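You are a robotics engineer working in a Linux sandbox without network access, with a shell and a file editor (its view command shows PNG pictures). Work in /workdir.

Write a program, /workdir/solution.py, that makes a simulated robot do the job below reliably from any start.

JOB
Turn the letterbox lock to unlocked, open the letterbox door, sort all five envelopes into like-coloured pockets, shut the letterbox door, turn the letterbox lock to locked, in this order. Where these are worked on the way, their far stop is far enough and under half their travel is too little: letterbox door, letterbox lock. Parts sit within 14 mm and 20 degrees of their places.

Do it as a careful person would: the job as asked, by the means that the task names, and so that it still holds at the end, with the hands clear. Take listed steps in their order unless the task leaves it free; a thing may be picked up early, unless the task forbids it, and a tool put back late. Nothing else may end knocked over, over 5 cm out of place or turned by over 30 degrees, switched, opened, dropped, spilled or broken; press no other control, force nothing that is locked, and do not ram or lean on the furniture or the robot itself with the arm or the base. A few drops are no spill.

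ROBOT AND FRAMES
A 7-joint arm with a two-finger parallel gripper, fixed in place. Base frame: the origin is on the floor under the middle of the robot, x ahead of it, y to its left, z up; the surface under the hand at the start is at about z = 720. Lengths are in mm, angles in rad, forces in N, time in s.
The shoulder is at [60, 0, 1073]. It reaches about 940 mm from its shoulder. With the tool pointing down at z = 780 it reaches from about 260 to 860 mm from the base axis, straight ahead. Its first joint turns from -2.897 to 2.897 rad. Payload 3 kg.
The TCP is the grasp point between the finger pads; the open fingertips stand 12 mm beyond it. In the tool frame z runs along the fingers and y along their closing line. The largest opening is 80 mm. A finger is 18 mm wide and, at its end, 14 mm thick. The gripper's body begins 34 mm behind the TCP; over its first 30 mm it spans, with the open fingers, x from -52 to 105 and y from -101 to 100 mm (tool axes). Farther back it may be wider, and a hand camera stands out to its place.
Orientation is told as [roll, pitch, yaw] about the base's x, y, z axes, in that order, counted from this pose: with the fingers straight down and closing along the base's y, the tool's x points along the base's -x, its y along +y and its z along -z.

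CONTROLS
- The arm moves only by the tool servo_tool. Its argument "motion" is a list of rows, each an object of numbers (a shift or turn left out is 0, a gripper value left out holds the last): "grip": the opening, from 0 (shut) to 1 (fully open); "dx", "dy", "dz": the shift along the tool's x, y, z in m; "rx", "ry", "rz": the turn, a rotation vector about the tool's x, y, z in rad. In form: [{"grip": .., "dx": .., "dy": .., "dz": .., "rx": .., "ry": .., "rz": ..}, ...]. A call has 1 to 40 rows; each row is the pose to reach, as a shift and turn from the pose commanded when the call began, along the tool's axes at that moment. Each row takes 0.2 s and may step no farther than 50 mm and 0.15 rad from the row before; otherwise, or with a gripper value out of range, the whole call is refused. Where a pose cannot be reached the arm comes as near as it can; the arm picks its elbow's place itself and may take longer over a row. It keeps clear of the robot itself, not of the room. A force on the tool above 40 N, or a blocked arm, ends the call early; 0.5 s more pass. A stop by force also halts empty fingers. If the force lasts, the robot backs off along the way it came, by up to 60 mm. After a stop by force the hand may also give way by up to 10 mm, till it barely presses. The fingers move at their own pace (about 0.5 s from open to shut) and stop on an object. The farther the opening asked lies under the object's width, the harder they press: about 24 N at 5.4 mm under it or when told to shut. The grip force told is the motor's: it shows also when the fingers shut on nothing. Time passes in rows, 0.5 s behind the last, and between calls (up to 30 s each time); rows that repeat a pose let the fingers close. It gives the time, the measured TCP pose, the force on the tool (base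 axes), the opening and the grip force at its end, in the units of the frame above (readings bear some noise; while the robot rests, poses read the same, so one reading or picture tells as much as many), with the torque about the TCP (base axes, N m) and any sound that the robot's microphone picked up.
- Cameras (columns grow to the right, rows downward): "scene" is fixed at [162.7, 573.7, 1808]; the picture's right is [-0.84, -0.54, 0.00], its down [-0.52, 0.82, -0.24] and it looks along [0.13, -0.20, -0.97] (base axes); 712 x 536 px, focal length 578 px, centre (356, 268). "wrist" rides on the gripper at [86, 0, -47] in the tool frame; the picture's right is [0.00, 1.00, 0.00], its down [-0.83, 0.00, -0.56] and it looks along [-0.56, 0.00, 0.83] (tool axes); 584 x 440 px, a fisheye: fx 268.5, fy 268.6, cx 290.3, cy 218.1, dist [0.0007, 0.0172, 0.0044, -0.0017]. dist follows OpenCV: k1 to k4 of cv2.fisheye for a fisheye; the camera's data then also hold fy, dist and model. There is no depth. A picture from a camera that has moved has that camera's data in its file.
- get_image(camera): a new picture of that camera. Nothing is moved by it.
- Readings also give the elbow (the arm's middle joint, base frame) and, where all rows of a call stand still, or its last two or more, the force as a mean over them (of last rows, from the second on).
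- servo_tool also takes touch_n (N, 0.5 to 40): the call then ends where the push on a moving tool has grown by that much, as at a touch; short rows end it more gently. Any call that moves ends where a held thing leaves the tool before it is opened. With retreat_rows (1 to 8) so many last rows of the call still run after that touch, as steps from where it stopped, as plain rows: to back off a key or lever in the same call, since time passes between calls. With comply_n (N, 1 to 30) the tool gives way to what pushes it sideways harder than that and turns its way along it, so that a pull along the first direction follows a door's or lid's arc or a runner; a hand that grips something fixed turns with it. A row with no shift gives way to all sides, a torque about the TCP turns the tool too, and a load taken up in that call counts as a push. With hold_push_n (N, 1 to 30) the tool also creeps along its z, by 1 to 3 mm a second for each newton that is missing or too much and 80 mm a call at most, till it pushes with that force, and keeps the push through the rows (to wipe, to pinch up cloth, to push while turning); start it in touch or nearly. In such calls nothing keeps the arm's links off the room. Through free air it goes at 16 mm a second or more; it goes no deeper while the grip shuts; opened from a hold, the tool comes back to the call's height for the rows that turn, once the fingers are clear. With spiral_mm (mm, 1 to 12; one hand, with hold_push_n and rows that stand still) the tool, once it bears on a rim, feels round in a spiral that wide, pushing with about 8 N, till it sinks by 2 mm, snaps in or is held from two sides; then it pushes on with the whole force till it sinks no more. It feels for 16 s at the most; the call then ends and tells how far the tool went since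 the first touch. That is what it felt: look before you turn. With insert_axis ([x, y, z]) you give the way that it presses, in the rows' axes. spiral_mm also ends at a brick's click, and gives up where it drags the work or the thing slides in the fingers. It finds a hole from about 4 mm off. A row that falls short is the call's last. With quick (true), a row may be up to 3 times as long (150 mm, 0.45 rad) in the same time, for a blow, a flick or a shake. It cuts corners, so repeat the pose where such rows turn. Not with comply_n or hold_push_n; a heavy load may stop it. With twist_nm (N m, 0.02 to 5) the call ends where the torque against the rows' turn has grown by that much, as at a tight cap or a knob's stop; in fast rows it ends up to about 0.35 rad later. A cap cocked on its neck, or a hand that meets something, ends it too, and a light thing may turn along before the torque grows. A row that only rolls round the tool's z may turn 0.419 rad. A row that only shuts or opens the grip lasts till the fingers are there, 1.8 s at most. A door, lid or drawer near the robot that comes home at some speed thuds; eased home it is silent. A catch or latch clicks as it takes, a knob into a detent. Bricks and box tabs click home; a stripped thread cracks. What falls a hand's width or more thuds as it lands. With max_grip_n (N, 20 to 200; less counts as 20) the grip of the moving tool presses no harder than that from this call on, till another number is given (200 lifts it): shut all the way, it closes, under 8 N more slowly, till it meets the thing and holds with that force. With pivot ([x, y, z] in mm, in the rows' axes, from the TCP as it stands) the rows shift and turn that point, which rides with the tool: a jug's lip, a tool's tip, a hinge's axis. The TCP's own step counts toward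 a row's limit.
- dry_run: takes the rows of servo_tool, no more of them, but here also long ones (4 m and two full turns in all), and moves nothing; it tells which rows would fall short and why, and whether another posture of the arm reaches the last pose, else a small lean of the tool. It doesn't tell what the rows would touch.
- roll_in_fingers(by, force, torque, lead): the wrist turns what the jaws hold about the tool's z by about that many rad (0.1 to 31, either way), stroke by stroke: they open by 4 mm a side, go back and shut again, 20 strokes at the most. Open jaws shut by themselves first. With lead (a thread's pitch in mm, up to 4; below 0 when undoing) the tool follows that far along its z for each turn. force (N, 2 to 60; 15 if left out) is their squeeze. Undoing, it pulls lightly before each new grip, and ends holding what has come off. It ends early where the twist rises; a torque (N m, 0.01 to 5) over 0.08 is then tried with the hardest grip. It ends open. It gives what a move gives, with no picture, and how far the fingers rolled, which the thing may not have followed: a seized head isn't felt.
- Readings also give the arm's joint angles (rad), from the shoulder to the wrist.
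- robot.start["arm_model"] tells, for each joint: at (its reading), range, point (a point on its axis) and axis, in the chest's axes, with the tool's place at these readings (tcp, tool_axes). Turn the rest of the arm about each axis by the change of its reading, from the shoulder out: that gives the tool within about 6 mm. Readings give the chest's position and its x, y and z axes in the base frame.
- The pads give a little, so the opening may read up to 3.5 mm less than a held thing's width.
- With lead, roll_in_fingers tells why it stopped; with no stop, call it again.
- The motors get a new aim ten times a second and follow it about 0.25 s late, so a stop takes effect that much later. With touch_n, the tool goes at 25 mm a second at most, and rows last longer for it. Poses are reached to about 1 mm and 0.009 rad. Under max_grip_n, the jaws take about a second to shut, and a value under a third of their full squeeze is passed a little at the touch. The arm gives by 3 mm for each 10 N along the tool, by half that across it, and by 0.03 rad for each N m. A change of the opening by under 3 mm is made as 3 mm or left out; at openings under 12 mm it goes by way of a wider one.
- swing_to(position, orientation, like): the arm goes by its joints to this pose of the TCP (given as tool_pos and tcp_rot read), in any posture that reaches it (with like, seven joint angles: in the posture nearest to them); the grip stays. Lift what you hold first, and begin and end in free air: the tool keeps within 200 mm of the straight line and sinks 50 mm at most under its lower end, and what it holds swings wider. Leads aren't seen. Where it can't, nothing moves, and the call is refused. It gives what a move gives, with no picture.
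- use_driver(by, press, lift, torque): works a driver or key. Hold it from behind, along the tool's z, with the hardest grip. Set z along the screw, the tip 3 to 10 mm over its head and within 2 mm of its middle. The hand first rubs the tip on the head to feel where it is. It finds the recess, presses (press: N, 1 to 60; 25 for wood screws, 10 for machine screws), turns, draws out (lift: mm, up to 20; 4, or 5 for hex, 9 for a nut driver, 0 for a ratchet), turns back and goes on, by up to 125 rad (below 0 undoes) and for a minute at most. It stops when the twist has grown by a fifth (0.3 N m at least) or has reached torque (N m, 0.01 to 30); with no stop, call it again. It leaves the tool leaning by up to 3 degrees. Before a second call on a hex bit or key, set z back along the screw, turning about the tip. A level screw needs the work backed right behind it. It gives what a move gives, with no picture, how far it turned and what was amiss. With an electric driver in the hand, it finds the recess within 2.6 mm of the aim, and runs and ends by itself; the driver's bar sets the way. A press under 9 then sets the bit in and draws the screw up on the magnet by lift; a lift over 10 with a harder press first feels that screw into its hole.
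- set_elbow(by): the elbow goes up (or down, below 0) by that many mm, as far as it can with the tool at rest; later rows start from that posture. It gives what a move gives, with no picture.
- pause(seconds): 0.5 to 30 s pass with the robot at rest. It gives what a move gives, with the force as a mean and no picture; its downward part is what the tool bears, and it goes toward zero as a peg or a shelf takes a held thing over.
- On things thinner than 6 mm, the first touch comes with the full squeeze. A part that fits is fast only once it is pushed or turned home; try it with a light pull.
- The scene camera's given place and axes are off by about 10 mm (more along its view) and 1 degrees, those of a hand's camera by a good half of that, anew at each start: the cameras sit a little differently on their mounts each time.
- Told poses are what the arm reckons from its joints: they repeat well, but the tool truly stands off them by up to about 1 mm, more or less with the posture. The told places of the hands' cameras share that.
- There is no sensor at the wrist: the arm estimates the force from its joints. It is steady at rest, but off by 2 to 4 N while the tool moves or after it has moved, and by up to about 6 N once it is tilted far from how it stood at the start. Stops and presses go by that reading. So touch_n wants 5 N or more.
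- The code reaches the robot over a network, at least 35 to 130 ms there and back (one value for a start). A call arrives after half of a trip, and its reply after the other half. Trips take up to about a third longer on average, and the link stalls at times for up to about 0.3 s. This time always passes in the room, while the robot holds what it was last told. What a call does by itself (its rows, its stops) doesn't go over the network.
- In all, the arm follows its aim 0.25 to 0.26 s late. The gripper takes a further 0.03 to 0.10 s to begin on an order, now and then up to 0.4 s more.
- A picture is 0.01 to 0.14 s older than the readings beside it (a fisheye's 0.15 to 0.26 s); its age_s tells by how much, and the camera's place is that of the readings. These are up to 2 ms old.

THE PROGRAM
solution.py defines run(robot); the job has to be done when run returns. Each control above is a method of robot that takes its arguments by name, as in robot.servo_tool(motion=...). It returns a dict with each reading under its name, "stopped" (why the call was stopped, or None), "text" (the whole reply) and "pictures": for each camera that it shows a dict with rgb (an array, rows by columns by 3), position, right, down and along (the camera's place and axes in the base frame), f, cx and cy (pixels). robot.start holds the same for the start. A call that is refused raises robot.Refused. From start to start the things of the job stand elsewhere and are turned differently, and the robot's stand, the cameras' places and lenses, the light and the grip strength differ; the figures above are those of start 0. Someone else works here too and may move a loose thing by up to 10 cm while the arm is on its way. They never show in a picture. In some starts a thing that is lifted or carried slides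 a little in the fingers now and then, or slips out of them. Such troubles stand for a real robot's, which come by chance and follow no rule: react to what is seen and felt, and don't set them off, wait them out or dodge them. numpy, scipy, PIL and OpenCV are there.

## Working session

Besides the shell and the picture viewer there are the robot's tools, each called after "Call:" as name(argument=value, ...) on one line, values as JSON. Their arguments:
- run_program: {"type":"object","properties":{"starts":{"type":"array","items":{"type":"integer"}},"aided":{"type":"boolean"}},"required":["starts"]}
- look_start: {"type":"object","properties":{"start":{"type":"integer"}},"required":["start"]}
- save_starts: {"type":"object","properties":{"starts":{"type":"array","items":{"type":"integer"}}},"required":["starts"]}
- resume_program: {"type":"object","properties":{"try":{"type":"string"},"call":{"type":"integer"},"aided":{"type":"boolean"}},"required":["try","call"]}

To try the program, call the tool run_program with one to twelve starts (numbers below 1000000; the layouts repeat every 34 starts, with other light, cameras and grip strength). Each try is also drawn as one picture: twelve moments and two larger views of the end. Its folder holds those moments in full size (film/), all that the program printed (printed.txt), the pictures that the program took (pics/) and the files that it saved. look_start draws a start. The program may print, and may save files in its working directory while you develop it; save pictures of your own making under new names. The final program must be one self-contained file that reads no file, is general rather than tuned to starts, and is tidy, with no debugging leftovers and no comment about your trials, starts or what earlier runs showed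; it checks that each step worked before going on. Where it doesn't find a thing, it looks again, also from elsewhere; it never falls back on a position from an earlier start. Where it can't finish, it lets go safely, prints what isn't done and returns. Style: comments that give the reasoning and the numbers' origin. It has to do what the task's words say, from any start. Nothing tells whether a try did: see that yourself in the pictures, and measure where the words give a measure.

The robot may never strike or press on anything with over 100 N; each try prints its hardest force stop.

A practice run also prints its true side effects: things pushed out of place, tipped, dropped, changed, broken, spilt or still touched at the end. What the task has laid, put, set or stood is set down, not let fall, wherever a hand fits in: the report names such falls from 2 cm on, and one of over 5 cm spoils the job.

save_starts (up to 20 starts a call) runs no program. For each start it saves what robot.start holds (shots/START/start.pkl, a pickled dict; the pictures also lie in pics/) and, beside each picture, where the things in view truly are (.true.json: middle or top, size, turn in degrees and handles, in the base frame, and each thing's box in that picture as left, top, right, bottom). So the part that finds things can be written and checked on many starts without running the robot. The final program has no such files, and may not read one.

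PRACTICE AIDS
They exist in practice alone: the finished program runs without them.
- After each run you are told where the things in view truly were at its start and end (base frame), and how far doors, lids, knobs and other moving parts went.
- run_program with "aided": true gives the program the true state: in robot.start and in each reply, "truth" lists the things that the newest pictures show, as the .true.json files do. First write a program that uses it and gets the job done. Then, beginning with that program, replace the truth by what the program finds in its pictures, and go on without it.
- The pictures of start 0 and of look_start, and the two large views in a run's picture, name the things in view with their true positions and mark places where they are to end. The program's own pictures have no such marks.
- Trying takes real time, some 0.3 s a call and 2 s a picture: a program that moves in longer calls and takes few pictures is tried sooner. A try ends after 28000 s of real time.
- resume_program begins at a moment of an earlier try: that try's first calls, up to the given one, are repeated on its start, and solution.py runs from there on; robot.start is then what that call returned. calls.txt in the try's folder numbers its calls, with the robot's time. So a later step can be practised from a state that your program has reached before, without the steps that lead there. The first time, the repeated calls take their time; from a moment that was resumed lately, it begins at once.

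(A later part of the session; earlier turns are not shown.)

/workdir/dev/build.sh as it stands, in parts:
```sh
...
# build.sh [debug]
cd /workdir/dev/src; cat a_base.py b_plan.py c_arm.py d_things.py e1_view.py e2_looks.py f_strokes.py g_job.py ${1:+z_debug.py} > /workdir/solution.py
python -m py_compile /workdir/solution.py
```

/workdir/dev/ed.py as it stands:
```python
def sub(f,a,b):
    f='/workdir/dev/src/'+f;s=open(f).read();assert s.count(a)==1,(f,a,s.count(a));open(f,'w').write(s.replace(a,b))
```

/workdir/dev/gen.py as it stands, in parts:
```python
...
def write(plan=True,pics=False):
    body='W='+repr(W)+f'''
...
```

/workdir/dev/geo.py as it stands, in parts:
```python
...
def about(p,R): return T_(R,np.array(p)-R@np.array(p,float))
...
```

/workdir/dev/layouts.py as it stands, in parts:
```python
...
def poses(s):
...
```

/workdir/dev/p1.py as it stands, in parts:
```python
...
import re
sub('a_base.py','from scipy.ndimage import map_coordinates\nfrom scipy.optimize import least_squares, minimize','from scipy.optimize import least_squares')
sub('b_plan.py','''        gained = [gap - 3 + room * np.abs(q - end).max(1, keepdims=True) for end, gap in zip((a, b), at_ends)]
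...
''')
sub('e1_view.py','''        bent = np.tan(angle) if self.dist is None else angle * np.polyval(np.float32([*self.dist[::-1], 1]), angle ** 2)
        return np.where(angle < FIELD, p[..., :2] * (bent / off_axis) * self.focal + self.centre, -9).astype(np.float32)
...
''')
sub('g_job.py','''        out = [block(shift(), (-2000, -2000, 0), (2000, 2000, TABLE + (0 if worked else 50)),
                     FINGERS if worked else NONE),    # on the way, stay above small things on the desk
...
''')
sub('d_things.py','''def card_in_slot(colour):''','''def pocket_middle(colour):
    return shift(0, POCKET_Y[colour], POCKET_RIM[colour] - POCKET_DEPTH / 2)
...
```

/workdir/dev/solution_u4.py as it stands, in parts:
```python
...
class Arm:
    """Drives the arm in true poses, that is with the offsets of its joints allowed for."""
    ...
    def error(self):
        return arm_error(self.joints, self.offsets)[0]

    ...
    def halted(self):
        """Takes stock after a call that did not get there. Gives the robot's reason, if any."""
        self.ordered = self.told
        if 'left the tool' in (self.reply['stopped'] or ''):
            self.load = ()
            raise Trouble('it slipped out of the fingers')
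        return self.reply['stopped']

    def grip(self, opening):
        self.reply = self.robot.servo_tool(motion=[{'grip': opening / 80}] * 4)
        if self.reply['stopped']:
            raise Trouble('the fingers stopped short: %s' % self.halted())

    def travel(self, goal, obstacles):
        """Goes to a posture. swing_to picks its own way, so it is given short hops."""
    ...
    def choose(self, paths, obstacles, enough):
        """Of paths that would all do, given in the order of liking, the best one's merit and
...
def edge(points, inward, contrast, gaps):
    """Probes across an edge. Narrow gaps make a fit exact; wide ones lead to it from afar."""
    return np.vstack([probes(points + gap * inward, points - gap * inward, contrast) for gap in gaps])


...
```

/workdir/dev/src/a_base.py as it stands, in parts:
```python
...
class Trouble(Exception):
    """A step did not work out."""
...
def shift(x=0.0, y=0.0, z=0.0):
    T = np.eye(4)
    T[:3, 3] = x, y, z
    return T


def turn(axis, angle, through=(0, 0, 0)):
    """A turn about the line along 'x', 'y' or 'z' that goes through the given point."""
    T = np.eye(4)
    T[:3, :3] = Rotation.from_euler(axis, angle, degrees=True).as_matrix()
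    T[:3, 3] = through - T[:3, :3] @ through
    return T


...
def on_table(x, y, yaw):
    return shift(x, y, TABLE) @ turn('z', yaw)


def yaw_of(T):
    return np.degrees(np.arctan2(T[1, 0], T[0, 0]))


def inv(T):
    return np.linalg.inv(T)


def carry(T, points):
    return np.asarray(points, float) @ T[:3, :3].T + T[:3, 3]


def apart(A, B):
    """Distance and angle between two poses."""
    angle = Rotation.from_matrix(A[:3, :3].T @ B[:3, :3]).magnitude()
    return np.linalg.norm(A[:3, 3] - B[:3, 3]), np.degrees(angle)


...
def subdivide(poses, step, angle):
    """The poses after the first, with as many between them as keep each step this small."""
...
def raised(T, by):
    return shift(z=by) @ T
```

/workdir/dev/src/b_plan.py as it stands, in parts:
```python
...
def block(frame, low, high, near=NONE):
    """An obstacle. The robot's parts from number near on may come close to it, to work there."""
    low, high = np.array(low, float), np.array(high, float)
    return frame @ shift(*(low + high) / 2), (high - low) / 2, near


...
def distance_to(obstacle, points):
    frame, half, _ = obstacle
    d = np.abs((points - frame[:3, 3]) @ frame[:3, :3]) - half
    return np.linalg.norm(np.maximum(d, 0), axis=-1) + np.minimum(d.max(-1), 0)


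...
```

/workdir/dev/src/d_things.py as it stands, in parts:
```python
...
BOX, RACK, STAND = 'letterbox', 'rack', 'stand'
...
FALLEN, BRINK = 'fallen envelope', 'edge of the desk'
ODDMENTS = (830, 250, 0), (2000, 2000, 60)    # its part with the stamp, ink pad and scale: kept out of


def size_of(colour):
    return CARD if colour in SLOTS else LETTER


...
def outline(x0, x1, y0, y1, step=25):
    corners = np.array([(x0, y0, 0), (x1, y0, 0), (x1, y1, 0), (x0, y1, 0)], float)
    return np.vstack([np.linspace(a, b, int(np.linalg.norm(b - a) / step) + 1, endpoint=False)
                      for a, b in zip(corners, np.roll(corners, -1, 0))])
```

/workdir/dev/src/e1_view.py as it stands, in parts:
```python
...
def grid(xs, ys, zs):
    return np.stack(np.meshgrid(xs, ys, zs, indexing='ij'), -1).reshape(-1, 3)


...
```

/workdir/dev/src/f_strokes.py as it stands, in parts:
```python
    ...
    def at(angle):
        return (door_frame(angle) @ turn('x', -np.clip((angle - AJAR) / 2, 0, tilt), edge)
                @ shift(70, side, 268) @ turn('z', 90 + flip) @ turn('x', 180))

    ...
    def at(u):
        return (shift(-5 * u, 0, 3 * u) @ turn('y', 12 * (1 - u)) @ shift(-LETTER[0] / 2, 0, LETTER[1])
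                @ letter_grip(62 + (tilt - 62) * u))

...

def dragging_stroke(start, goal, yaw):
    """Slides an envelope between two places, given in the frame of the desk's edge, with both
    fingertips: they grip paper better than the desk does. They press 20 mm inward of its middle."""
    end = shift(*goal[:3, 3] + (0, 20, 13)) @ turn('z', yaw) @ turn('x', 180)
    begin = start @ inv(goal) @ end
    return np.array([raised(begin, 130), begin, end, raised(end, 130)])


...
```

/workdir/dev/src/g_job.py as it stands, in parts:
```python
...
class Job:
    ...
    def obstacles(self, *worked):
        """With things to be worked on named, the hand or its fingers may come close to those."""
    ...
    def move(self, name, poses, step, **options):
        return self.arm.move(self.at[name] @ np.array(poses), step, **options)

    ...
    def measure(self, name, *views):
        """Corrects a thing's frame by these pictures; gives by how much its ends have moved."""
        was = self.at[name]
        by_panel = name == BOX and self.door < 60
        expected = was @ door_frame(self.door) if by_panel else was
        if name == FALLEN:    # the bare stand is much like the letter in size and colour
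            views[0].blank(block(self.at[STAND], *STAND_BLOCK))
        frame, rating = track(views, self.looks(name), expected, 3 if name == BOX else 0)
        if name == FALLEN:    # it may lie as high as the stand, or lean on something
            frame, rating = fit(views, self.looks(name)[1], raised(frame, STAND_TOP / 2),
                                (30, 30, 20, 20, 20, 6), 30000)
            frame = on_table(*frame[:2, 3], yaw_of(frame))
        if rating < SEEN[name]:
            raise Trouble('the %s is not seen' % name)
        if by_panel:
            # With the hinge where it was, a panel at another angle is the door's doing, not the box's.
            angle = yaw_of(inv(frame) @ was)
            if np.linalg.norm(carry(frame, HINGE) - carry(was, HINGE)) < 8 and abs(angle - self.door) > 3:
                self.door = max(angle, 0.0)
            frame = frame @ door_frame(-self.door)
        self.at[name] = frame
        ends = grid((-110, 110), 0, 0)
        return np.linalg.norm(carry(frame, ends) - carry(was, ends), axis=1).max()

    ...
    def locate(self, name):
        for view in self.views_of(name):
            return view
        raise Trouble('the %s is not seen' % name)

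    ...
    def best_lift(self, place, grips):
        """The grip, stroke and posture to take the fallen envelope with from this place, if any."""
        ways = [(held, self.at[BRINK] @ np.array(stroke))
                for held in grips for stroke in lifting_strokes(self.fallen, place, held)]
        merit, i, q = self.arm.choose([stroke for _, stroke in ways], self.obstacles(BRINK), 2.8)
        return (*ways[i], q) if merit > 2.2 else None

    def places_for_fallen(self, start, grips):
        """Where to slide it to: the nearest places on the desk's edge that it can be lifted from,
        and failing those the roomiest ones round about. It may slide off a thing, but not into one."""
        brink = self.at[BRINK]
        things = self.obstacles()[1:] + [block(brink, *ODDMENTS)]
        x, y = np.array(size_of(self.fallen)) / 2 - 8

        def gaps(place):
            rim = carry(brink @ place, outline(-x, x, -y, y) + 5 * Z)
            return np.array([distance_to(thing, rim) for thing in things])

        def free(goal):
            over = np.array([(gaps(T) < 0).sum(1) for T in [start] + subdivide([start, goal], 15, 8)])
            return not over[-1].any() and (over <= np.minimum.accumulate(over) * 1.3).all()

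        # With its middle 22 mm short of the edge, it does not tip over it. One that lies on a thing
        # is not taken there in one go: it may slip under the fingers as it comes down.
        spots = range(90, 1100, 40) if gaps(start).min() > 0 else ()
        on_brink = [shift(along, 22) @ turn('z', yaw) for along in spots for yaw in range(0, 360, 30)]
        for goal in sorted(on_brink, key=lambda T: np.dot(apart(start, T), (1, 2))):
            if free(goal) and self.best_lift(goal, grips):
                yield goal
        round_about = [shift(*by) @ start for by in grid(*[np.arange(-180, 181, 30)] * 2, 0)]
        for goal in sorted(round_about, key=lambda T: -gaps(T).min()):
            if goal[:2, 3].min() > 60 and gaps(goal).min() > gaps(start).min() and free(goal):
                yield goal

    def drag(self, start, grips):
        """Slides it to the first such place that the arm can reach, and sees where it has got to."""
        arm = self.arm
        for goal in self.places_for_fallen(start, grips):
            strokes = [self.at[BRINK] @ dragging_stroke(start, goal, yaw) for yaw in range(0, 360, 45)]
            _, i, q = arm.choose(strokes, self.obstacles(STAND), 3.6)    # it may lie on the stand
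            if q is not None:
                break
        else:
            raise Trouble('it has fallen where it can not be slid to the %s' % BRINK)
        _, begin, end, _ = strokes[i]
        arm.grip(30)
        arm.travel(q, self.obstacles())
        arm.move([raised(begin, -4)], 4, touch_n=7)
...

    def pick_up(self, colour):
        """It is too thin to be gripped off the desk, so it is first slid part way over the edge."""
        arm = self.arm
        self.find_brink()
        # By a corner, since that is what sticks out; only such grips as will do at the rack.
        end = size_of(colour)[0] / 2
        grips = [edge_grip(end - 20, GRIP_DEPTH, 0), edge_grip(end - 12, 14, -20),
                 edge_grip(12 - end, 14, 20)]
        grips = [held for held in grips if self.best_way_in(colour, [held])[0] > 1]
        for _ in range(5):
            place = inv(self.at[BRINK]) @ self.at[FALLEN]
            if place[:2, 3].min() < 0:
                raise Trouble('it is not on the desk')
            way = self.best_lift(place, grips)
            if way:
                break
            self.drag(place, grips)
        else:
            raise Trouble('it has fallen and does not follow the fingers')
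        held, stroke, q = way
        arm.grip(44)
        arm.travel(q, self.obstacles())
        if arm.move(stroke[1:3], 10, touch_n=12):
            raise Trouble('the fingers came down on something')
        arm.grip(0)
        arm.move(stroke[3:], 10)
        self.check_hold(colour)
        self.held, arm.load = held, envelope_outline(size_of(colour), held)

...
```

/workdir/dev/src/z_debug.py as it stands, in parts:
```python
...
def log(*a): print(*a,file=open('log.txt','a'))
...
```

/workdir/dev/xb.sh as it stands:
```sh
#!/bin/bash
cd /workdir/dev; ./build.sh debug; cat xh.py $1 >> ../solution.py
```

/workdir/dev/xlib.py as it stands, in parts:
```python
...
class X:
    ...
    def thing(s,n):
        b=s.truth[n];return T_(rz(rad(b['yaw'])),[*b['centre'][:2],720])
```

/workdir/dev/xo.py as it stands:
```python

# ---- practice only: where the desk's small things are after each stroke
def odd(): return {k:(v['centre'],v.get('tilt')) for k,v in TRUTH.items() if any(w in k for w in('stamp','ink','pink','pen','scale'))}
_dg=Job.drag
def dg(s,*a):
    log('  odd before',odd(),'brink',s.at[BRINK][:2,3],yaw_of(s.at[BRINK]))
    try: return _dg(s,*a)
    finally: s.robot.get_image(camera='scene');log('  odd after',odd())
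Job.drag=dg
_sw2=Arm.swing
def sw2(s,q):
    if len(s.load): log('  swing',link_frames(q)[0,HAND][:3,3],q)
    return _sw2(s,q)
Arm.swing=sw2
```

```bash
cd /workdir/runs/071_start137; grep -vE "^  swing|  fit" log.txt | cut -c1-330; cd /workdir/dev; python - <<'E'
import cv2,glob,numpy as np
F=sorted(glob.glob('/workdir/runs/071_start137/v*viewsof*.png'));ims=[]
for f in F[:9]:
    im=cv2.imread(f);cv2.putText(im,f.split('/')[-1][:22],(5,25),0,.8,(0,255,255),2);ims.append(im)
ims+=[0*ims[0]]*(9-len(ims))
o=np.vstack([np.hstack(ims[i:i+3]) for i in (0,3,6)]);cv2.imwrite('m1.png',cv2.resize(o,None,fx=.8,fy=.8,interpolation=cv2.INTER_AREA))
E
```

```text
look v00_findfallen-locate-viewsof t276 op80.0 boxNone None None door 112.0 lock 88.9
  measure stand q0.53 moved 0.8 err[-0.2  1.1  0. ] -0.0 door 112.0
look v01_findfallen-bareviews-deskviews t282 op80.0 boxNone None None door 112.0 lock 88.9
look v02_findfallen-bareviews-deskviews t286 op80.0 boxNone None None door 112.0 lock 88.9
look v03_findfallen-bareviews-deskviews t295 op80.0 boxNone None None door 112.0 lock 88.9
look v04_findfallen-viewsof t304 op80.0 boxNone None None door 112.0 lock 88.9
  measure fallen envelope q0.72 moved 24.1 err[0.5 2.1 0. ] 1.0 door 112.0
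  find_fallen True err[0.5 2.1 0. ] 1.0 [[785.0, 203.0, 732.0], -23.0, 9]
look v05_pickup-findbrink-bareviews-deskviews t315 op80.0 boxNone None None door 112.0 lock 88.9
  find_brink d [-551.3  429.1] yaw -44.7
  way red 4.2 (0, (180, -7, 0))
  way red 4.0 (0, (180, -7, 0))
  way red 3.9 (0, (0, -7, 0))
  odd before {'rubber stamp': ([743.0, 299.0, 759.0], 0), 'ink pad': ([877.0, 276.0, 728.0], 0), 'pink envelope': ([954.0, 138.0, 720.0], 0), 'pen': ([1018.0, 64.0, 725.0], 0), 'letter scale': ([1082.0, 297.0, 729.0], 0), 'pencil': ([1051.0, 49.0, 724.0], 0), 'letter scale tare button': ([1060.0, 197.0, 739.0], None)} brink [-89
STOP pick_up.dg.drag.move.f stopped in row 31: the force on the tool changed by as much as was asked; the commanded pose now lie [-1.2, -0.1, 4.3] [799.8, 220.7, 750.7]
TROUBLE pick_up.dg drag the arm stopped short: out of reach 0.87
  odd after {'rubber stamp': ([682.0, 178.0, 737.0], 87), 'ink pad': ([826.0, 112.0, 728.0], 0), 'pink envelope': ([974.0, 109.0, 720.0], 0), 'pen': ([1023.0, 59.0, 724.0], 58), 'letter scale': ([1082.0, 297.0, 729.0], 0), 'pencil': ([1051.0, 49.0, 724.0], 0), 'letter scale tare button': ([1060.0, 197.0, 739.0], None), 'pen pot'
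look v06_findfallen-locate-viewsof t352 op79.8 boxNone None None door 112.0 lock 88.9
  measure stand q0.53 moved 0.4 err[-0.2  0.9  0. ] 0.1 door 112.0
look v07_findfallen-bareviews-deskviews t359 op79.8 boxNone None None door 112.0 lock 88.9
look v08_findfallen-viewsof t368 op79.8 boxNone None None door 112.0 lock 88.9
  measure fallen envelope q0.91 moved 13.4 err[0.3 0.9 0. ] -0.0 door 112.0
  find_fallen True err[0.3 0.9 0. ] -0.0 [[700.0, 53.0, 721.0], -47.0, 0]
look v09_pickup-findbrink-bareviews-deskviews t374 op79.8 boxNone None None door 112.0 lock 88.9
  find_brink d [-550.7  429.2] yaw -44.7
  way red 4.2 (0, (180, -7, 0))
  way red 4.0 (0, (180, -7, 0))
  way red 3.9 (0, (0, -7, 0))
  odd before {'rubber stamp': ([682.0, 178.0, 737.0], 87), 'ink pad': ([826.0, 112.0, 728.0], 0), 'pink envelope': ([974.0, 109.0, 720.0], 0), 'pen': ([1023.0, 59.0, 724.0], 58), 'letter scale': ([1082.0, 297.0, 729.0], 0), 'pencil': ([1051.0, 49.0, 724.0], 0), 'letter scale tare button': ([1060.0, 197.0, 739.0], None), 'pen pot
STOP pick_up.dg.drag.move.f stopped in row 34: the force on the tool changed by as much as was asked; the commanded pose now lie [-1.3, 1.6, 1.1] [707.0, 73.1, 734.3]
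look v10_pickup-dg-drag-locate-viewsof t404 op80.0 boxNone None None door 112.0 lock 88.9
  measure fallen envelope q0.91 moved 18.1 err[0.2 0.4 0. ] -0.1 door 112.0
  drag from [1011.1  102. ] -2 to [1010.    25.8] -22
  odd after {'rubber stamp': ([682.0, 178.0, 736.0], 88), 'ink pad': ([826.0, 112.0, 728.0], 0), 'pink envelope': ([974.0, 109.0, 720.0], 0), 'pen': ([1023.0, 59.0, 724.0], 58), 'letter scale': ([1082.0, 297.0, 729.0], 0), 'pencil': ([1051.0, 49.0, 724.0], 0), 'letter scale tare button': ([1060.0, 197.0, 739.0], None), 'pen pot'
  pick_up held [ 90.   0. -24.] op 1.6
  way red 4.1 (0, (180, -7, 0))
  enter deliver.place 0
look v11_deliver-place t445 op1.6 box[374.0, 699.0, 866.0] -42.0 0 door 112.0 lock 88.9
  placetrack 0.67 [2.3 0.5]
look v12_deliver-inpocket-viewsof t462 op79.6 box[374.0, 699.0, 866.0] -42.0 0 door 112.0 lock 88.9
  measure rack q0.65 moved 0.5 err[ 0.  -0.6  0. ] -0.5 door 112.0
```

View /workdir/dev/m1.png

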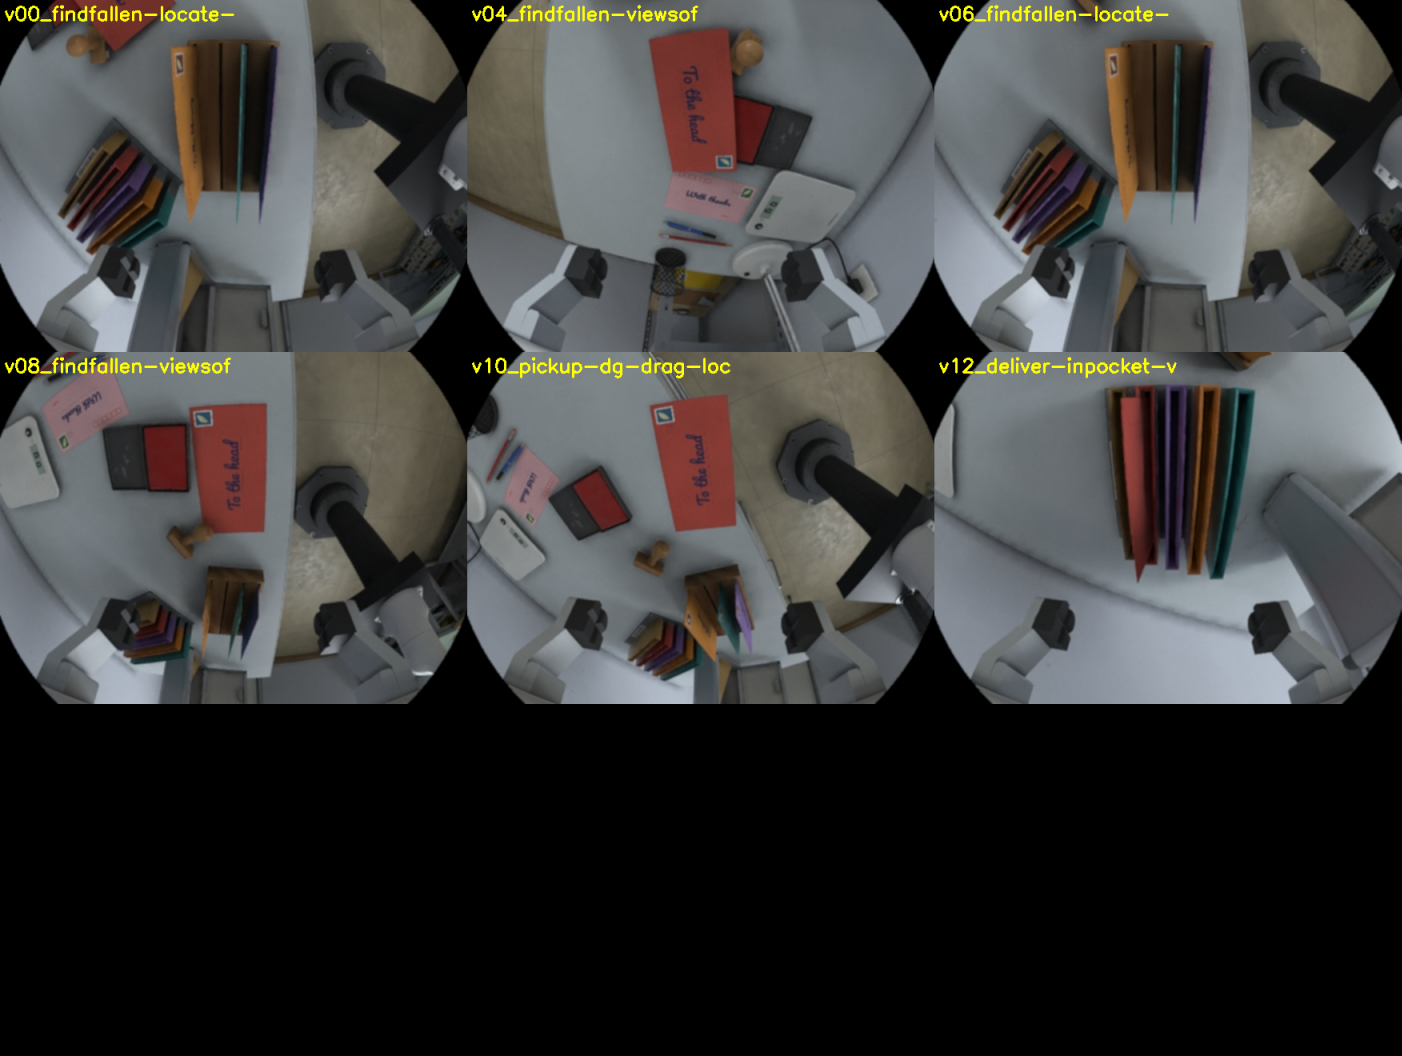

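```bash
cd /workdir/dev; PYTHONPATH=. python - <<'E'
from ed import sub
sub('a_base.py',"""def inv(T):""","""def flattened(T):
    return on_table(*T[:2, 3], yaw_of(T))


def inv(T):""")
sub('e1_view.py',"frame = on_table(*frame[:2, 3], yaw_of(frame))\n    elsewhere","frame = flattened(frame)\n    elsewhere")
sub('g_job.py',"""                                (30, 30, 20, 20, 20, 6), 30000)
            frame = on_table(*frame[:2, 3], yaw_of(frame))
""","""                                (30, 30, 20, 20, 20, 6), 30000)
""")
sub('d_things.py',"""ODDMENTS = (830, 250, 0), (2000, 2000, 60)    # its part with the stamp, ink pad and scale: kept out of
""","""ODDMENTS = (830, 250, 0), (2000, 2000, 20)    # its part with the ink pad, the scale and the pens
STAMP = (835, 272, 0), (905, 342, 80)         # the one thing there that is tall and within reach
""")
sub('f_strokes.py','''def dragging_stroke(start, goal, yaw):
    """Slides an envelope between two places, given in the frame of the desk's edge, with both
    fingertips: they grip paper better than the desk does. They press 20 mm inward of its middle."""
    end = shift(*goal[:3, 3] + (0, 20, 13)) @ turn('z', yaw) @ turn('x', 180)
''','''def dragging_stroke(start, goal, spot, yaw):
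    """Slides an envelope between two places, given in the frame of the desk's edge, with both
    fingertips, which grip paper better than the desk does. Spot is where they are to end."""
    end = shift(*spot + 13 * Z) @ turn('z', yaw) @ turn('x', 180)
''')
s=open('src/g_job.py').read()
a=s.index("    def places_for_fallen");b=s.index("    def pick_up")
new='''    def places_for_fallen(self, start, grips):
        """Where to slide it to, and where the fingers then press: the nearest places on the desk's
        edge that it can be lifted from, and failing those the roomiest ones round about. It may slide
        off a thing, but not into one."""
        brink = self.at[BRINK]
        things = self.obstacles()[1:] + [block(brink, *ODDMENTS)]
        x, y = np.array(size_of(self.fallen)) / 2 - 8

        def gaps(place):
            rim = carry(brink @ place, outline(-x, x, -y, y) + 5 * Z)
            return np.array([distance_to(thing, rim) for thing in things])

        def free(goal):
            over = np.array([(gaps(T) < 0).sum(1) for T in [start] + subdivide([start, goal], 15, 8)])
            return not over[-1].any() and (over <= np.minimum.accumulate(over) * 1.3).all()

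        # One that slopes by over 4 degrees lies on something, which would be dragged along if it bore
        # the press. So that one is pressed at its lowest edge.
        slope = self.at[FALLEN][2, :2]
        flat = np.hypot(*slope) < 0.07
        press = np.zeros(3) if flat else np.clip([*-1000 * slope, 0], (4 - x, 4 - y, 0), (x - 4, y - 4, 0))
        # With its middle 22 mm short of the edge, it does not tip over it. It is only taken there from
        # the bare desk, for it may slip under the fingers as it comes down from a thing.
        spots = range(90, 1100, 40) if flat and gaps(start).min() > 0 else ()
        on_brink = [shift(along, 22) @ turn('z', yaw) for along in spots for yaw in range(0, 360, 30)]
        for goal in sorted(on_brink, key=lambda T: np.dot(apart(start, T), (1, 2))):
            if free(goal) and self.best_lift(goal, grips):
                yield goal, goal[:3, 3] + 20 * Y
        round_about = [shift(*by) @ start for by in grid(*[np.arange(-180, 181, 30)] * 2, 0)]
        for goal in sorted(round_about, key=lambda T: -gaps(T).min()):
            on_desk = carry(goal, [press, (0, 0, 0)])[:, :2].min() > 50
            if on_desk and gaps(goal).min() > gaps(start).min() and free(goal):
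                yield goal, carry(goal, press)

    def drag(self, start, grips):
        """Slides it to the first such place that the arm can reach, and sees where it has got to."""
        arm, brink = self.arm, self.at[BRINK]
        for goal, spot in self.places_for_fallen(start, grips):
            strokes = [brink @ dragging_stroke(start, goal, spot, yaw) for yaw in range(0, 360, 45)]
            _, i, q = arm.choose(strokes, self.obstacles(STAND) + [block(brink, *STAMP)], 3.6)
            if q is not None:
                break
        else:
            raise Trouble('it has fallen where it can not be slid to the %s' % BRINK)
        _, begin, end, _ = strokes[i]
        arm.grip(30 if goal[1, 3] < 50 else 0)    # spread to steer it, shut to keep to a small spot
        arm.travel(q, self.obstacles())
        arm.move([raised(begin, -4)], 4, touch_n=7)
        with suppress(Trouble):    # if it has been leaning on something, the fingers end off their plan
            arm.move([end], 6, hold_push_n=7)
        arm.halted()
        arm.move([raised(arm.pose, 130)], 12)
        self.at[FALLEN] = brink @ goal
        self.locate(FALLEN)

'''
open('src/g_job.py','w').write(s[:a]+new+s[b:])
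sub('g_job.py',"place = inv(self.at[BRINK]) @ self.at[FALLEN]\n","place = inv(self.at[BRINK]) @ flattened(self.at[FALLEN])\n")
E
cat >> xo.py <<'E'
_mv=Arm.move
def mv(s,poses,*a,**k):
    try: return _mv(s,poses,*a,**k)
    finally:
        if sys._getframe(1).f_code.co_name=='drag': log('   dragmove',k,'aim',poses[-1][:3,3],'at',(s.error@s.told)[:3,3],s.reply.get('wrist_force'),s.reply['text'][:160].replace('\n',' '))
Arm.move=mv
E
cat xo.py xa.py > xc.py; ./xb.sh xc.py
```

```text
(no output)
```

Call:
resume_program(try="069_start137", call=160, aided=true)

```text
start 137: the program ran to its end; ended at 426 s after 81 calls; force stops 0; side effects: pink letter was pushed out of place; picture: runs/072_start137/film.png
truly, at the start (base frame, mm): letterbox door middle [346.0, 665.0, 858.0], turned to 0.0 degrees (shut 0.0, open 112.0); sorting rack middle [624.0, 547.0, 776.0], turned 74.0 degrees; red envelope middle [516.0, 308.0, 781.0], turned -56.0 degrees; purple envelope middle [463.0, 273.0, 781.0], turned -56.0 degrees; orange envelope middle [543.0, 326.0, 781.0], turned -56.0 degrees; teal envelope middle [489.0, 290.0, 781.0], turned -56.0 degrees; letter stand middle [500.0, 297.0, 738.0], turned -56.0 degrees
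truly, at the end (base frame, mm): letterbox lock middle [153.0, 652.0, 855.0], turned to 88.9 degrees (shut 0.0, open 90.0); letterbox door middle [203.0, 684.0, 858.0], turned to 112.0 degrees (shut 0.0, open 112.0); sorting rack middle [624.0, 547.0, 776.0], turned 74.0 degrees; brown envelope middle [385.0, 699.0, 832.0], turned -132.0 degrees; red envelope middle [650.0, 540.0, 796.0], turned 74.0 degrees; purple envelope middle [463.0, 273.0, 781.0], turned -56.0 degrees; orange envelope middle [543.0, 326.0, 781.0], turned -56.0 degrees; teal envelope middle [489.0, 290.0, 781.0], turned -56.0 degrees; letterbox middle [374.0, 699.0, 866.0], turned -42.0 degrees; rubber stamp middle [743.0, 299.0, 759.0], turned -57.0 degrees; letter stand middle [500.0, 297.0, 738.0], turned -56.0 degrees; ink pad middle [877.0, 275.0, 728.0], turned -41.0 degrees
truly, parts that move: letterbox door turns from 0 (shut) to 112 (open) degrees: 0 at the start, 0 to 112 on the way, 112 at the end; letterbox lock turns from 0 (shut) to 90 (open) degrees: 88.9 at the start, 88.9 to 88.9 on the way, 88.9 at the end; letter scale tare button slides from 0 (shut) to 2 (open) mm: -0 at the start, -0 to -0 on the way, -0 at the end
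None
```

```bash
cd /workdir/runs/072_start137; grep -vE "^  swing|  fit|^look" log.txt | cut -c1-260
```

```text
  measure stand q0.54 moved 0.9 err[0. 1. 0.] 0.1 door 112.0
  measure fallen envelope q0.75 moved 47.5 err[ 2.8  3.  26.8] 1.9 door 112.0
  find_fallen True err[ 2.8  3.  26.8] 1.9 [[785.0, 203.0, 732.0], -23.0, 9]
  find_brink d [-550.5  428.8] yaw -44.7
  way red 4.2 (0, (180, -7, 0))
  way red 4.0 (0, (180, -7, 0))
  way red 3.9 (0, (0, -7, 0))
  odd before {'rubber stamp': ([743.0, 299.0, 759.0], 0), 'ink pad': ([877.0, 276.0, 728.0], 0), 'pink envelope': ([954.0, 138.0, 720.0], 0), 'pen': ([1018.0, 64.0, 725.0], 0), 'pencil': ([1051.0, 49.0, 724.0], 0), 'letter scale': ([1082.0, 297.0, 729.0], 0), 
STOP pick_up.dg.drag.mv.move.f stopped in row 34: the force on the tool changed by as much as was asked; the commanded pose now lie [0.0, 1.2, 1.6] [681.5, 200.8, 738.7]
   dragmove {'touch_n': 7} aim [681.9 199.9 729. ] at [682.2 200.4 738.8] [0.0, 1.2, 1.6] time_s: 333.7 tool_pos: [681.5, 200.8, 738.7] tcp_rot: [-0.001, 0.002, 1.578] wrist_force: [0.0, 1.2, 1.6] wrist_torque: [-0.11, 0.11, -0.08] opening: 0.0 grasp
   dragmove {'hold_push_n': 7} aim [640.1  72.4 733. ] at [640.5  72.9 733.9] [0.1, 4.1, 8.6] time_s: 338.9 tool_pos: [639.9, 73.4, 733.8] tcp_rot: [-0.002, -0.004, 1.578] wrist_force: [0.1, 4.1, 8.6] wrist_torque: [-0.23, 0.1, 0.04] opening: 0.0 grasp_f
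   dragmove {} aim [640.5  72.9 863.9] at [639.7  72.3 860.2] [0.4, 1.0, -0.6] time_s: 341.9 tool_pos: [639.1, 72.8, 860.0] tcp_rot: [0.003, -0.002, 1.579] wrist_force: [0.4, 1.0, -0.6] wrist_torque: [-0.15, 0.19, -0.06] opening: 0.0 grasp
  measure fallen envelope q0.91 moved 8.5 err[-0.   0.1 -1.9] 0.3 door 112.0
  drag from [967.3 271.4] 24 to [1026.6  147.9] 21
  odd after {'rubber stamp': ([743.0, 299.0, 759.0], 0), 'ink pad': ([877.0, 275.0, 728.0], 0), 'pink envelope': ([908.0, 83.0, 720.0], 0), 'pen': ([1018.0, 64.0, 725.0], 0), 'pencil': ([1051.0, 49.0, 724.0], 0), 'letter scale': ([1082.0, 297.0, 729.0], 0), 'p
  odd before {'rubber stamp': ([743.0, 299.0, 759.0], 0), 'ink pad': ([877.0, 275.0, 728.0], 0), 'pink envelope': ([908.0, 83.0, 720.0], 0), 'pen': ([1018.0, 64.0, 725.0], 0), 'pencil': ([1051.0, 49.0, 724.0], 0), 'letter scale': ([1082.0, 297.0, 729.0], 0), '
STOP pick_up.dg.drag.mv.move.f stopped in row 34: the force on the tool changed by as much as was asked; the commanded pose now lie [0.1, 0.5, 0.3] [760.0, 87.6, 734.7]
   dragmove {'touch_n': 7} aim [760.2  86.9 729. ] at [760.5  87.  734.8] [0.1, 0.5, 0.3] time_s: 360.5 tool_pos: [760.0, 87.6, 734.7] tcp_rot: [-0.002, -0.002, 2.206] wrist_force: [0.1, 0.5, 0.3] wrist_torque: [-0.05, 0.15, -0.12] opening: 29.6 gras
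   dragmove {'hold_push_n': 7} aim [657.7  11.5 733. ] at [658.8  11.9 734.5] [1.5, 1.6, 7.6] time_s: 365.6 tool_pos: [658.3, 12.5, 734.4] tcp_rot: [-0.002, 0.005, 2.359] wrist_force: [1.5, 1.6, 7.6] wrist_torque: [-0.04, 0.07, -0.04] opening: 29.6 grasp
   dragmove {} aim [658.8  11.9 864.5] at [657.5  11.4 860.9] [0.5, 1.1, -0.1] time_s: 368.4 tool_pos: [657.0, 12.0, 860.8] tcp_rot: [0.004, 0.0, 2.36] wrist_force: [0.5, 1.1, -0.1] wrist_torque: [-0.19, 0.13, -0.19] opening: 29.6 grasp_fo
  measure fallen envelope q0.89 moved 11.3 err[0.6 0.3 4.1] 1.0 door 112.0
  drag from [1026.6  147.9] 21 to [1010.9   25.4] 26
  odd after {'rubber stamp': ([743.0, 299.0, 759.0], 0), 'ink pad': ([877.0, 275.0, 728.0], 0), 'pink envelope': ([812.0, 21.0, 720.0], 0), 'pen': ([1018.0, 64.0, 725.0], 0), 'pencil': ([1051.0, 49.0, 724.0], 0), 'letter scale': ([1082.0, 297.0, 729.0], 0), 'p
  pick_up held [ 90.   0. -24.] op 1.6
  way red 4.2 (0, (180, -7, 0))
  enter deliver.place 0
  placetrack 0.66 [2.1 0.5]
  measure rack q0.65 moved 0.5 err[-0.3 -0.9  0. ] -0.4 door 112.0
```

```bash
cd /workdir/dev; PYTHONPATH=. python - <<'E'
from ed import sub
sub('g_job.py',"""        arm.halted()
        arm.move([raised(arm.pose, 130)], 12)""","""        arm.halted()    # the hand has crept along its z to keep up the push
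        arm.move([raised(arm.pose, 130)], 12)""")
E
python - <<'E'
import re,glob
for r in '059_start59 059_start51 059_start45 059_start49 068_start48 068_start55 068_start50'.split():
    C=[l.split() for l in open(f'/workdir/runs/{r}/calls.txt')];k=[c[3] for c in C]
    n=[int(C[i+3][0]) for i in range(len(k)-3) if k[i:i+4]==['servo_tool','pause','servo_tool','get_image']]
    L=open(f'/workdir/runs/{r}/log.txt').read();v=[re.search(r'look v(\d+)',L[m.start():]).group(1) for m in re.finditer('DROPPED brown',L)]
    print(r,n,v,re.findall('DROPPED.*',L))
E
```

```text
059_start59 [324] ['40'] ['DROPPED brown [ 386.3  243.4 1038.3] [[483.0, 258.0, 756.0], -38.0, 1]']
059_start51 [320] ['41'] ['DROPPED brown [ 594.4  322.6 1006. ] [[556.0, 205.0, 756.0], -128.0, 0]']
059_start45 [316] ['40'] ['DROPPED brown [ 334.2  253.4 1039. ] [[405.0, 264.0, 756.0], -29.0, 15]']
059_start49 [325] ['40'] ['DROPPED brown [ 575.    67.7 1038.2] [[474.0, 69.0, 746.0], 135.0, 16]']
068_start48 [300] ['40'] ['DROPPED brown [ 437.2  384.7 1042.8] [[295.0, 434.0, 740.0], 43.0, 161]']
068_start55 [333] ['41'] ['DROPPED brown [ 570.7  165.6 1097.3] [[535.0, 282.0, 762.0], 127.0, 136]']
068_start50 [352] ['40'] ['DROPPED brown [ 290.4  345.6 1134.3] [[228.0, 389.0, 720.0], 11.0, 0]']
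```

```bash
cd /workdir/dev; python mkres2.py "j.in_rack.remove('brown');j.arm.grip(12);print(j.attempt(j.sort,'brown'))" 059_start59:40 059_start45:40 059_start49:40 068_start48:40 068_start50:40; sed -i "s/b=TRUTH\['sorting rack'\]\['centre'\];s=min(\(.*\),key=lambda s:np.linalg.norm(np.subtract(s\['box'\],b)))/b=TRUTH['sorting rack']['centre'];s=min(\1,key=lambda s:np.linalg.norm(np.subtract(s['box'],b)))/" xa.py; grep -o "'box': \[[^]]*\]" xa.py; cat xo.py xa.py > xc.py; ./xb.sh xc.py
```

```text
'box': [679.0, 372.0, 776.0]
'box': [598.0, 373.0, 776.0]
'box': [666.0, 364.0, 776.0]
'box': [630.0, 433.0, 776.0]
'box': [637.0, 446.0, 776.0]
```

Call:
resume_program(try="059_start59", call=330, aided=true)

```text
start 59: the program ran to its end; ended at 851 s after 134 calls; force stops 1, the hardest at 40 N; side effects: none; picture: runs/073_start59/film.png
truly, at the start (base frame, mm): letterbox lock middle [527.0, 535.0, 863.0], turned to 0.0 degrees (shut 0.0, open 90.0); letterbox door middle [466.0, 564.0, 858.0], turned to 0.0 degrees (shut 0.0, open 112.0); sorting rack middle [679.0, 372.0, 776.0], turned -166.0 degrees; red envelope middle [536.0, 158.0, 781.0], turned -56.0 degrees; purple envelope middle [483.0, 123.0, 781.0], turned -56.0 degrees; orange envelope middle [562.0, 176.0, 781.0], turned -56.0 degrees; teal envelope middle [509.0, 141.0, 781.0], turned -56.0 degrees; letter stand middle [520.0, 148.0, 738.0], turned -56.0 degrees; rubber stamp middle [778.0, 121.0, 759.0], turned -57.0 degrees
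truly, at the end (base frame, mm): letterbox lock middle [279.0, 516.0, 855.0], turned to 89.2 degrees (shut 0.0, open 90.0); letterbox door middle [323.0, 557.0, 858.0], turned to 111.9 degrees (shut 0.0, open 112.0); sorting rack middle [679.0, 372.0, 776.0], turned -166.0 degrees; brown envelope middle [290.0, 209.0, 720.0], turned -41.0 degrees; red envelope middle [669.0, 388.0, 796.0], turned -166.0 degrees; purple envelope middle [678.0, 357.0, 806.0], turned -166.0 degrees; orange envelope middle [691.0, 327.0, 816.0], turned -166.0 degrees; teal envelope middle [698.0, 296.0, 826.0], turned -166.0 degrees
truly, parts that move: letterbox lock turns from 0 (shut) to 90 (open) degrees: 0 at the start, 0 to 89.2 on the way, 89.2 at the end; letterbox door turns from 0 (shut) to 112 (open) degrees: 0 at the start, 0 to 111.9 on the way, 111.9 at the end
it has fallen where it can not be slid to the edge of the desk
```

Call:
resume_program(try="059_start45", call=317, aided=true)

```text
start 45: the program ran to its end; ended at 801 s after 91 calls; force stops 0; side effects: none; picture: runs/074_start45/film.png
truly, at the start (base frame, mm): letterbox door middle [342.0, 545.0, 858.0], turned to 0.0 degrees (shut 0.0, open 112.0); sorting rack middle [598.0, 373.0, 776.0], turned -122.0 degrees; brown envelope middle [367.0, 591.0, 832.0], turned -110.0 degrees; red envelope middle [482.0, 171.0, 781.0], turned -56.0 degrees; purple envelope middle [429.0, 135.0, 781.0], turned -56.0 degrees; orange envelope middle [509.0, 189.0, 781.0], turned -56.0 degrees; teal envelope middle [456.0, 153.0, 781.0], turned -56.0 degrees; black key middle [394.0, 516.0, 863.0], turned 70.0 degrees; letterbox middle [357.0, 586.0, 866.0], turned -20.0 degrees
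truly, at the end (base frame, mm): letterbox lock middle [170.0, 460.0, 855.0], turned to 88.0 degrees (shut 0.0, open 90.0); letterbox door middle [205.0, 509.0, 858.0], turned to 112.0 degrees (shut 0.0, open 112.0); sorting rack middle [598.0, 373.0, 776.0], turned -122.0 degrees; brown envelope middle [206.0, 252.0, 720.0], turned -50.0 degrees; red envelope middle [575.0, 385.0, 797.0], turned -122.0 degrees; purple envelope middle [602.0, 368.0, 806.0], turned -122.0 degrees; orange envelope middle [630.0, 353.0, 816.0], turned -122.0 degrees; teal envelope middle [657.0, 336.0, 826.0], turned -122.0 degrees
truly, parts that move: letterbox door turns from 0 (shut) to 112 (open) degrees: 0 at the start, 0 to 112 on the way, 112 at the end; letterbox lock turns from 0 (shut) to 90 (open) degrees: 88 at the start, 88 to 88 on the way, 88 at the end
it has fallen where it can not be slid to the edge of the desk
```

Call:
resume_program(try="059_start49", call=326, aided=true)

```text
start 49: the program ran to its end; ended at 681 s after 78 calls; force stops 0; side effects: none; picture: runs/075_start49/film.png
truly, at the start (base frame, mm): letterbox lock middle [431.0, 505.0, 863.0], turned to 0.0 degrees (shut 0.0, open 90.0); letterbox door middle [370.0, 532.0, 858.0], turned to 0.0 degrees (shut 0.0, open 112.0); sorting rack middle [666.0, 364.0, 776.0], turned -142.0 degrees; red envelope middle [466.0, 203.0, 781.0], turned -25.0 degrees; purple envelope middle [440.0, 144.0, 781.0], turned -25.0 degrees; orange envelope middle [480.0, 232.0, 781.0], turned -25.0 degrees; teal envelope middle [453.0, 173.0, 781.0], turned -25.0 degrees; black key middle [416.0, 495.0, 863.0], turned 60.0 degrees; letter stand middle [458.0, 185.0, 738.0],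 turned -25.0 degrees; letterbox middle [392.0, 571.0, 866.0], turned -30.0 degrees
truly, at the end (base frame, mm): letterbox lock middle [186.0, 479.0, 855.0], turned to 88.8 degrees (shut 0.0, open 90.0); letterbox door middle [229.0, 521.0, 858.0], turned to 112.0 degrees (shut 0.0, open 112.0); sorting rack middle [666.0, 364.0, 776.0], turned -142.0 degrees; brown envelope middle [632.0, 413.0, 791.0], turned 38.0 degrees; red envelope middle [645.0, 381.0, 796.0], turned -142.0 degrees; purple envelope middle [671.0, 360.0, 806.0], turned -142.0 degrees; orange envelope middle [689.0, 334.0, 816.0], turned -142.0 degrees; teal envelope middle [711.0, 310.0, 826.0], turned -142.0 degrees; letter stand middle [457.0, 183.0, 738.0], turned -25.0 degrees; letterbox middle [393.0, 570.0, 866.0], turned -30.0 degrees; rubber stamp middle [742.0, 85.0, 759.0], turned -57.0 degrees
truly, parts that move: letterbox lock turns from 0 (shut) to 90 (open) degrees: 0 at the start, 0 to 88.8 on the way, 88.8 at the end; letterbox door turns from 0 (shut) to 112 (open) degrees: 0 at the start, 0 to 112 on the way, 112 at the end; letter scale tare button slides from 0 (shut) to 2 (open) mm: -0 at the start, -0 to -0 on the way, -0 at the end; top drawer slides from 0 (shut) to 380 (open) mm: 0 at the start, 0 to 0 on the way, 0 at the end; middle drawer slides from 0 (shut) to 380 (open) mm: 0 at the start, 0 to 0 on the way, 0 at the end
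None
```

Call:
resume_program(try="068_start48", call=301, aided=true)

```text
start 48: the program ran to its end; ended at 737 s after 86 calls; force stops 0; side effects: none; picture: runs/076_start48/film.png
truly, at the start (base frame, mm): letterbox door middle [364.0, 607.0, 858.0], turned to 0.0 degrees (shut 0.0, open 112.0); sorting rack middle [630.0, 433.0, 776.0], turned -119.0 degrees; red envelope middle [402.0, 282.0, 781.0], turned -71.0 degrees; purple envelope middle [341.0, 261.0, 781.0], turned -71.0 degrees; orange envelope middle [432.0, 292.0, 781.0], turned -71.0 degrees; teal envelope middle [371.0, 271.0, 781.0], turned -71.0 degrees; letterbox middle [372.0, 651.0, 866.0], turned -11.0 degrees; black key middle [420.0, 587.0, 863.0], turned 79.0 degrees
truly, at the end (base frame, mm): letterbox lock middle [211.0, 493.0, 855.0], turned to 87.0 degrees (shut 0.0, open 90.0); letterbox door middle [236.0, 547.0, 858.0], turned to 111.7 degrees (shut 0.0, open 112.0); sorting rack middle [630.0, 433.0, 776.0], turned -119.0 degrees; brown envelope middle [295.0, 434.0, 740.0], turned 43.0 degrees; red envelope middle [606.0, 445.0, 796.0], turned -119.0 degrees; purple envelope middle [637.0, 434.0, 806.0], turned -119.0 degrees; orange envelope middle [664.0, 417.0, 816.0], turned -119.0 degrees; teal envelope middle [692.0, 402.0, 826.0], turned -119.0 degrees
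truly, parts that move: letterbox door turns from 0 (shut) to 112 (open) degrees: 0 at the start, 0 to 112 on the way, 111.7 at the end; letterbox lock turns from 0 (shut) to 90 (open) degrees: 87 at the start, 87 to 87 on the way, 87 at the end
it has fallen where it can not be slid to the edge of the desk
```

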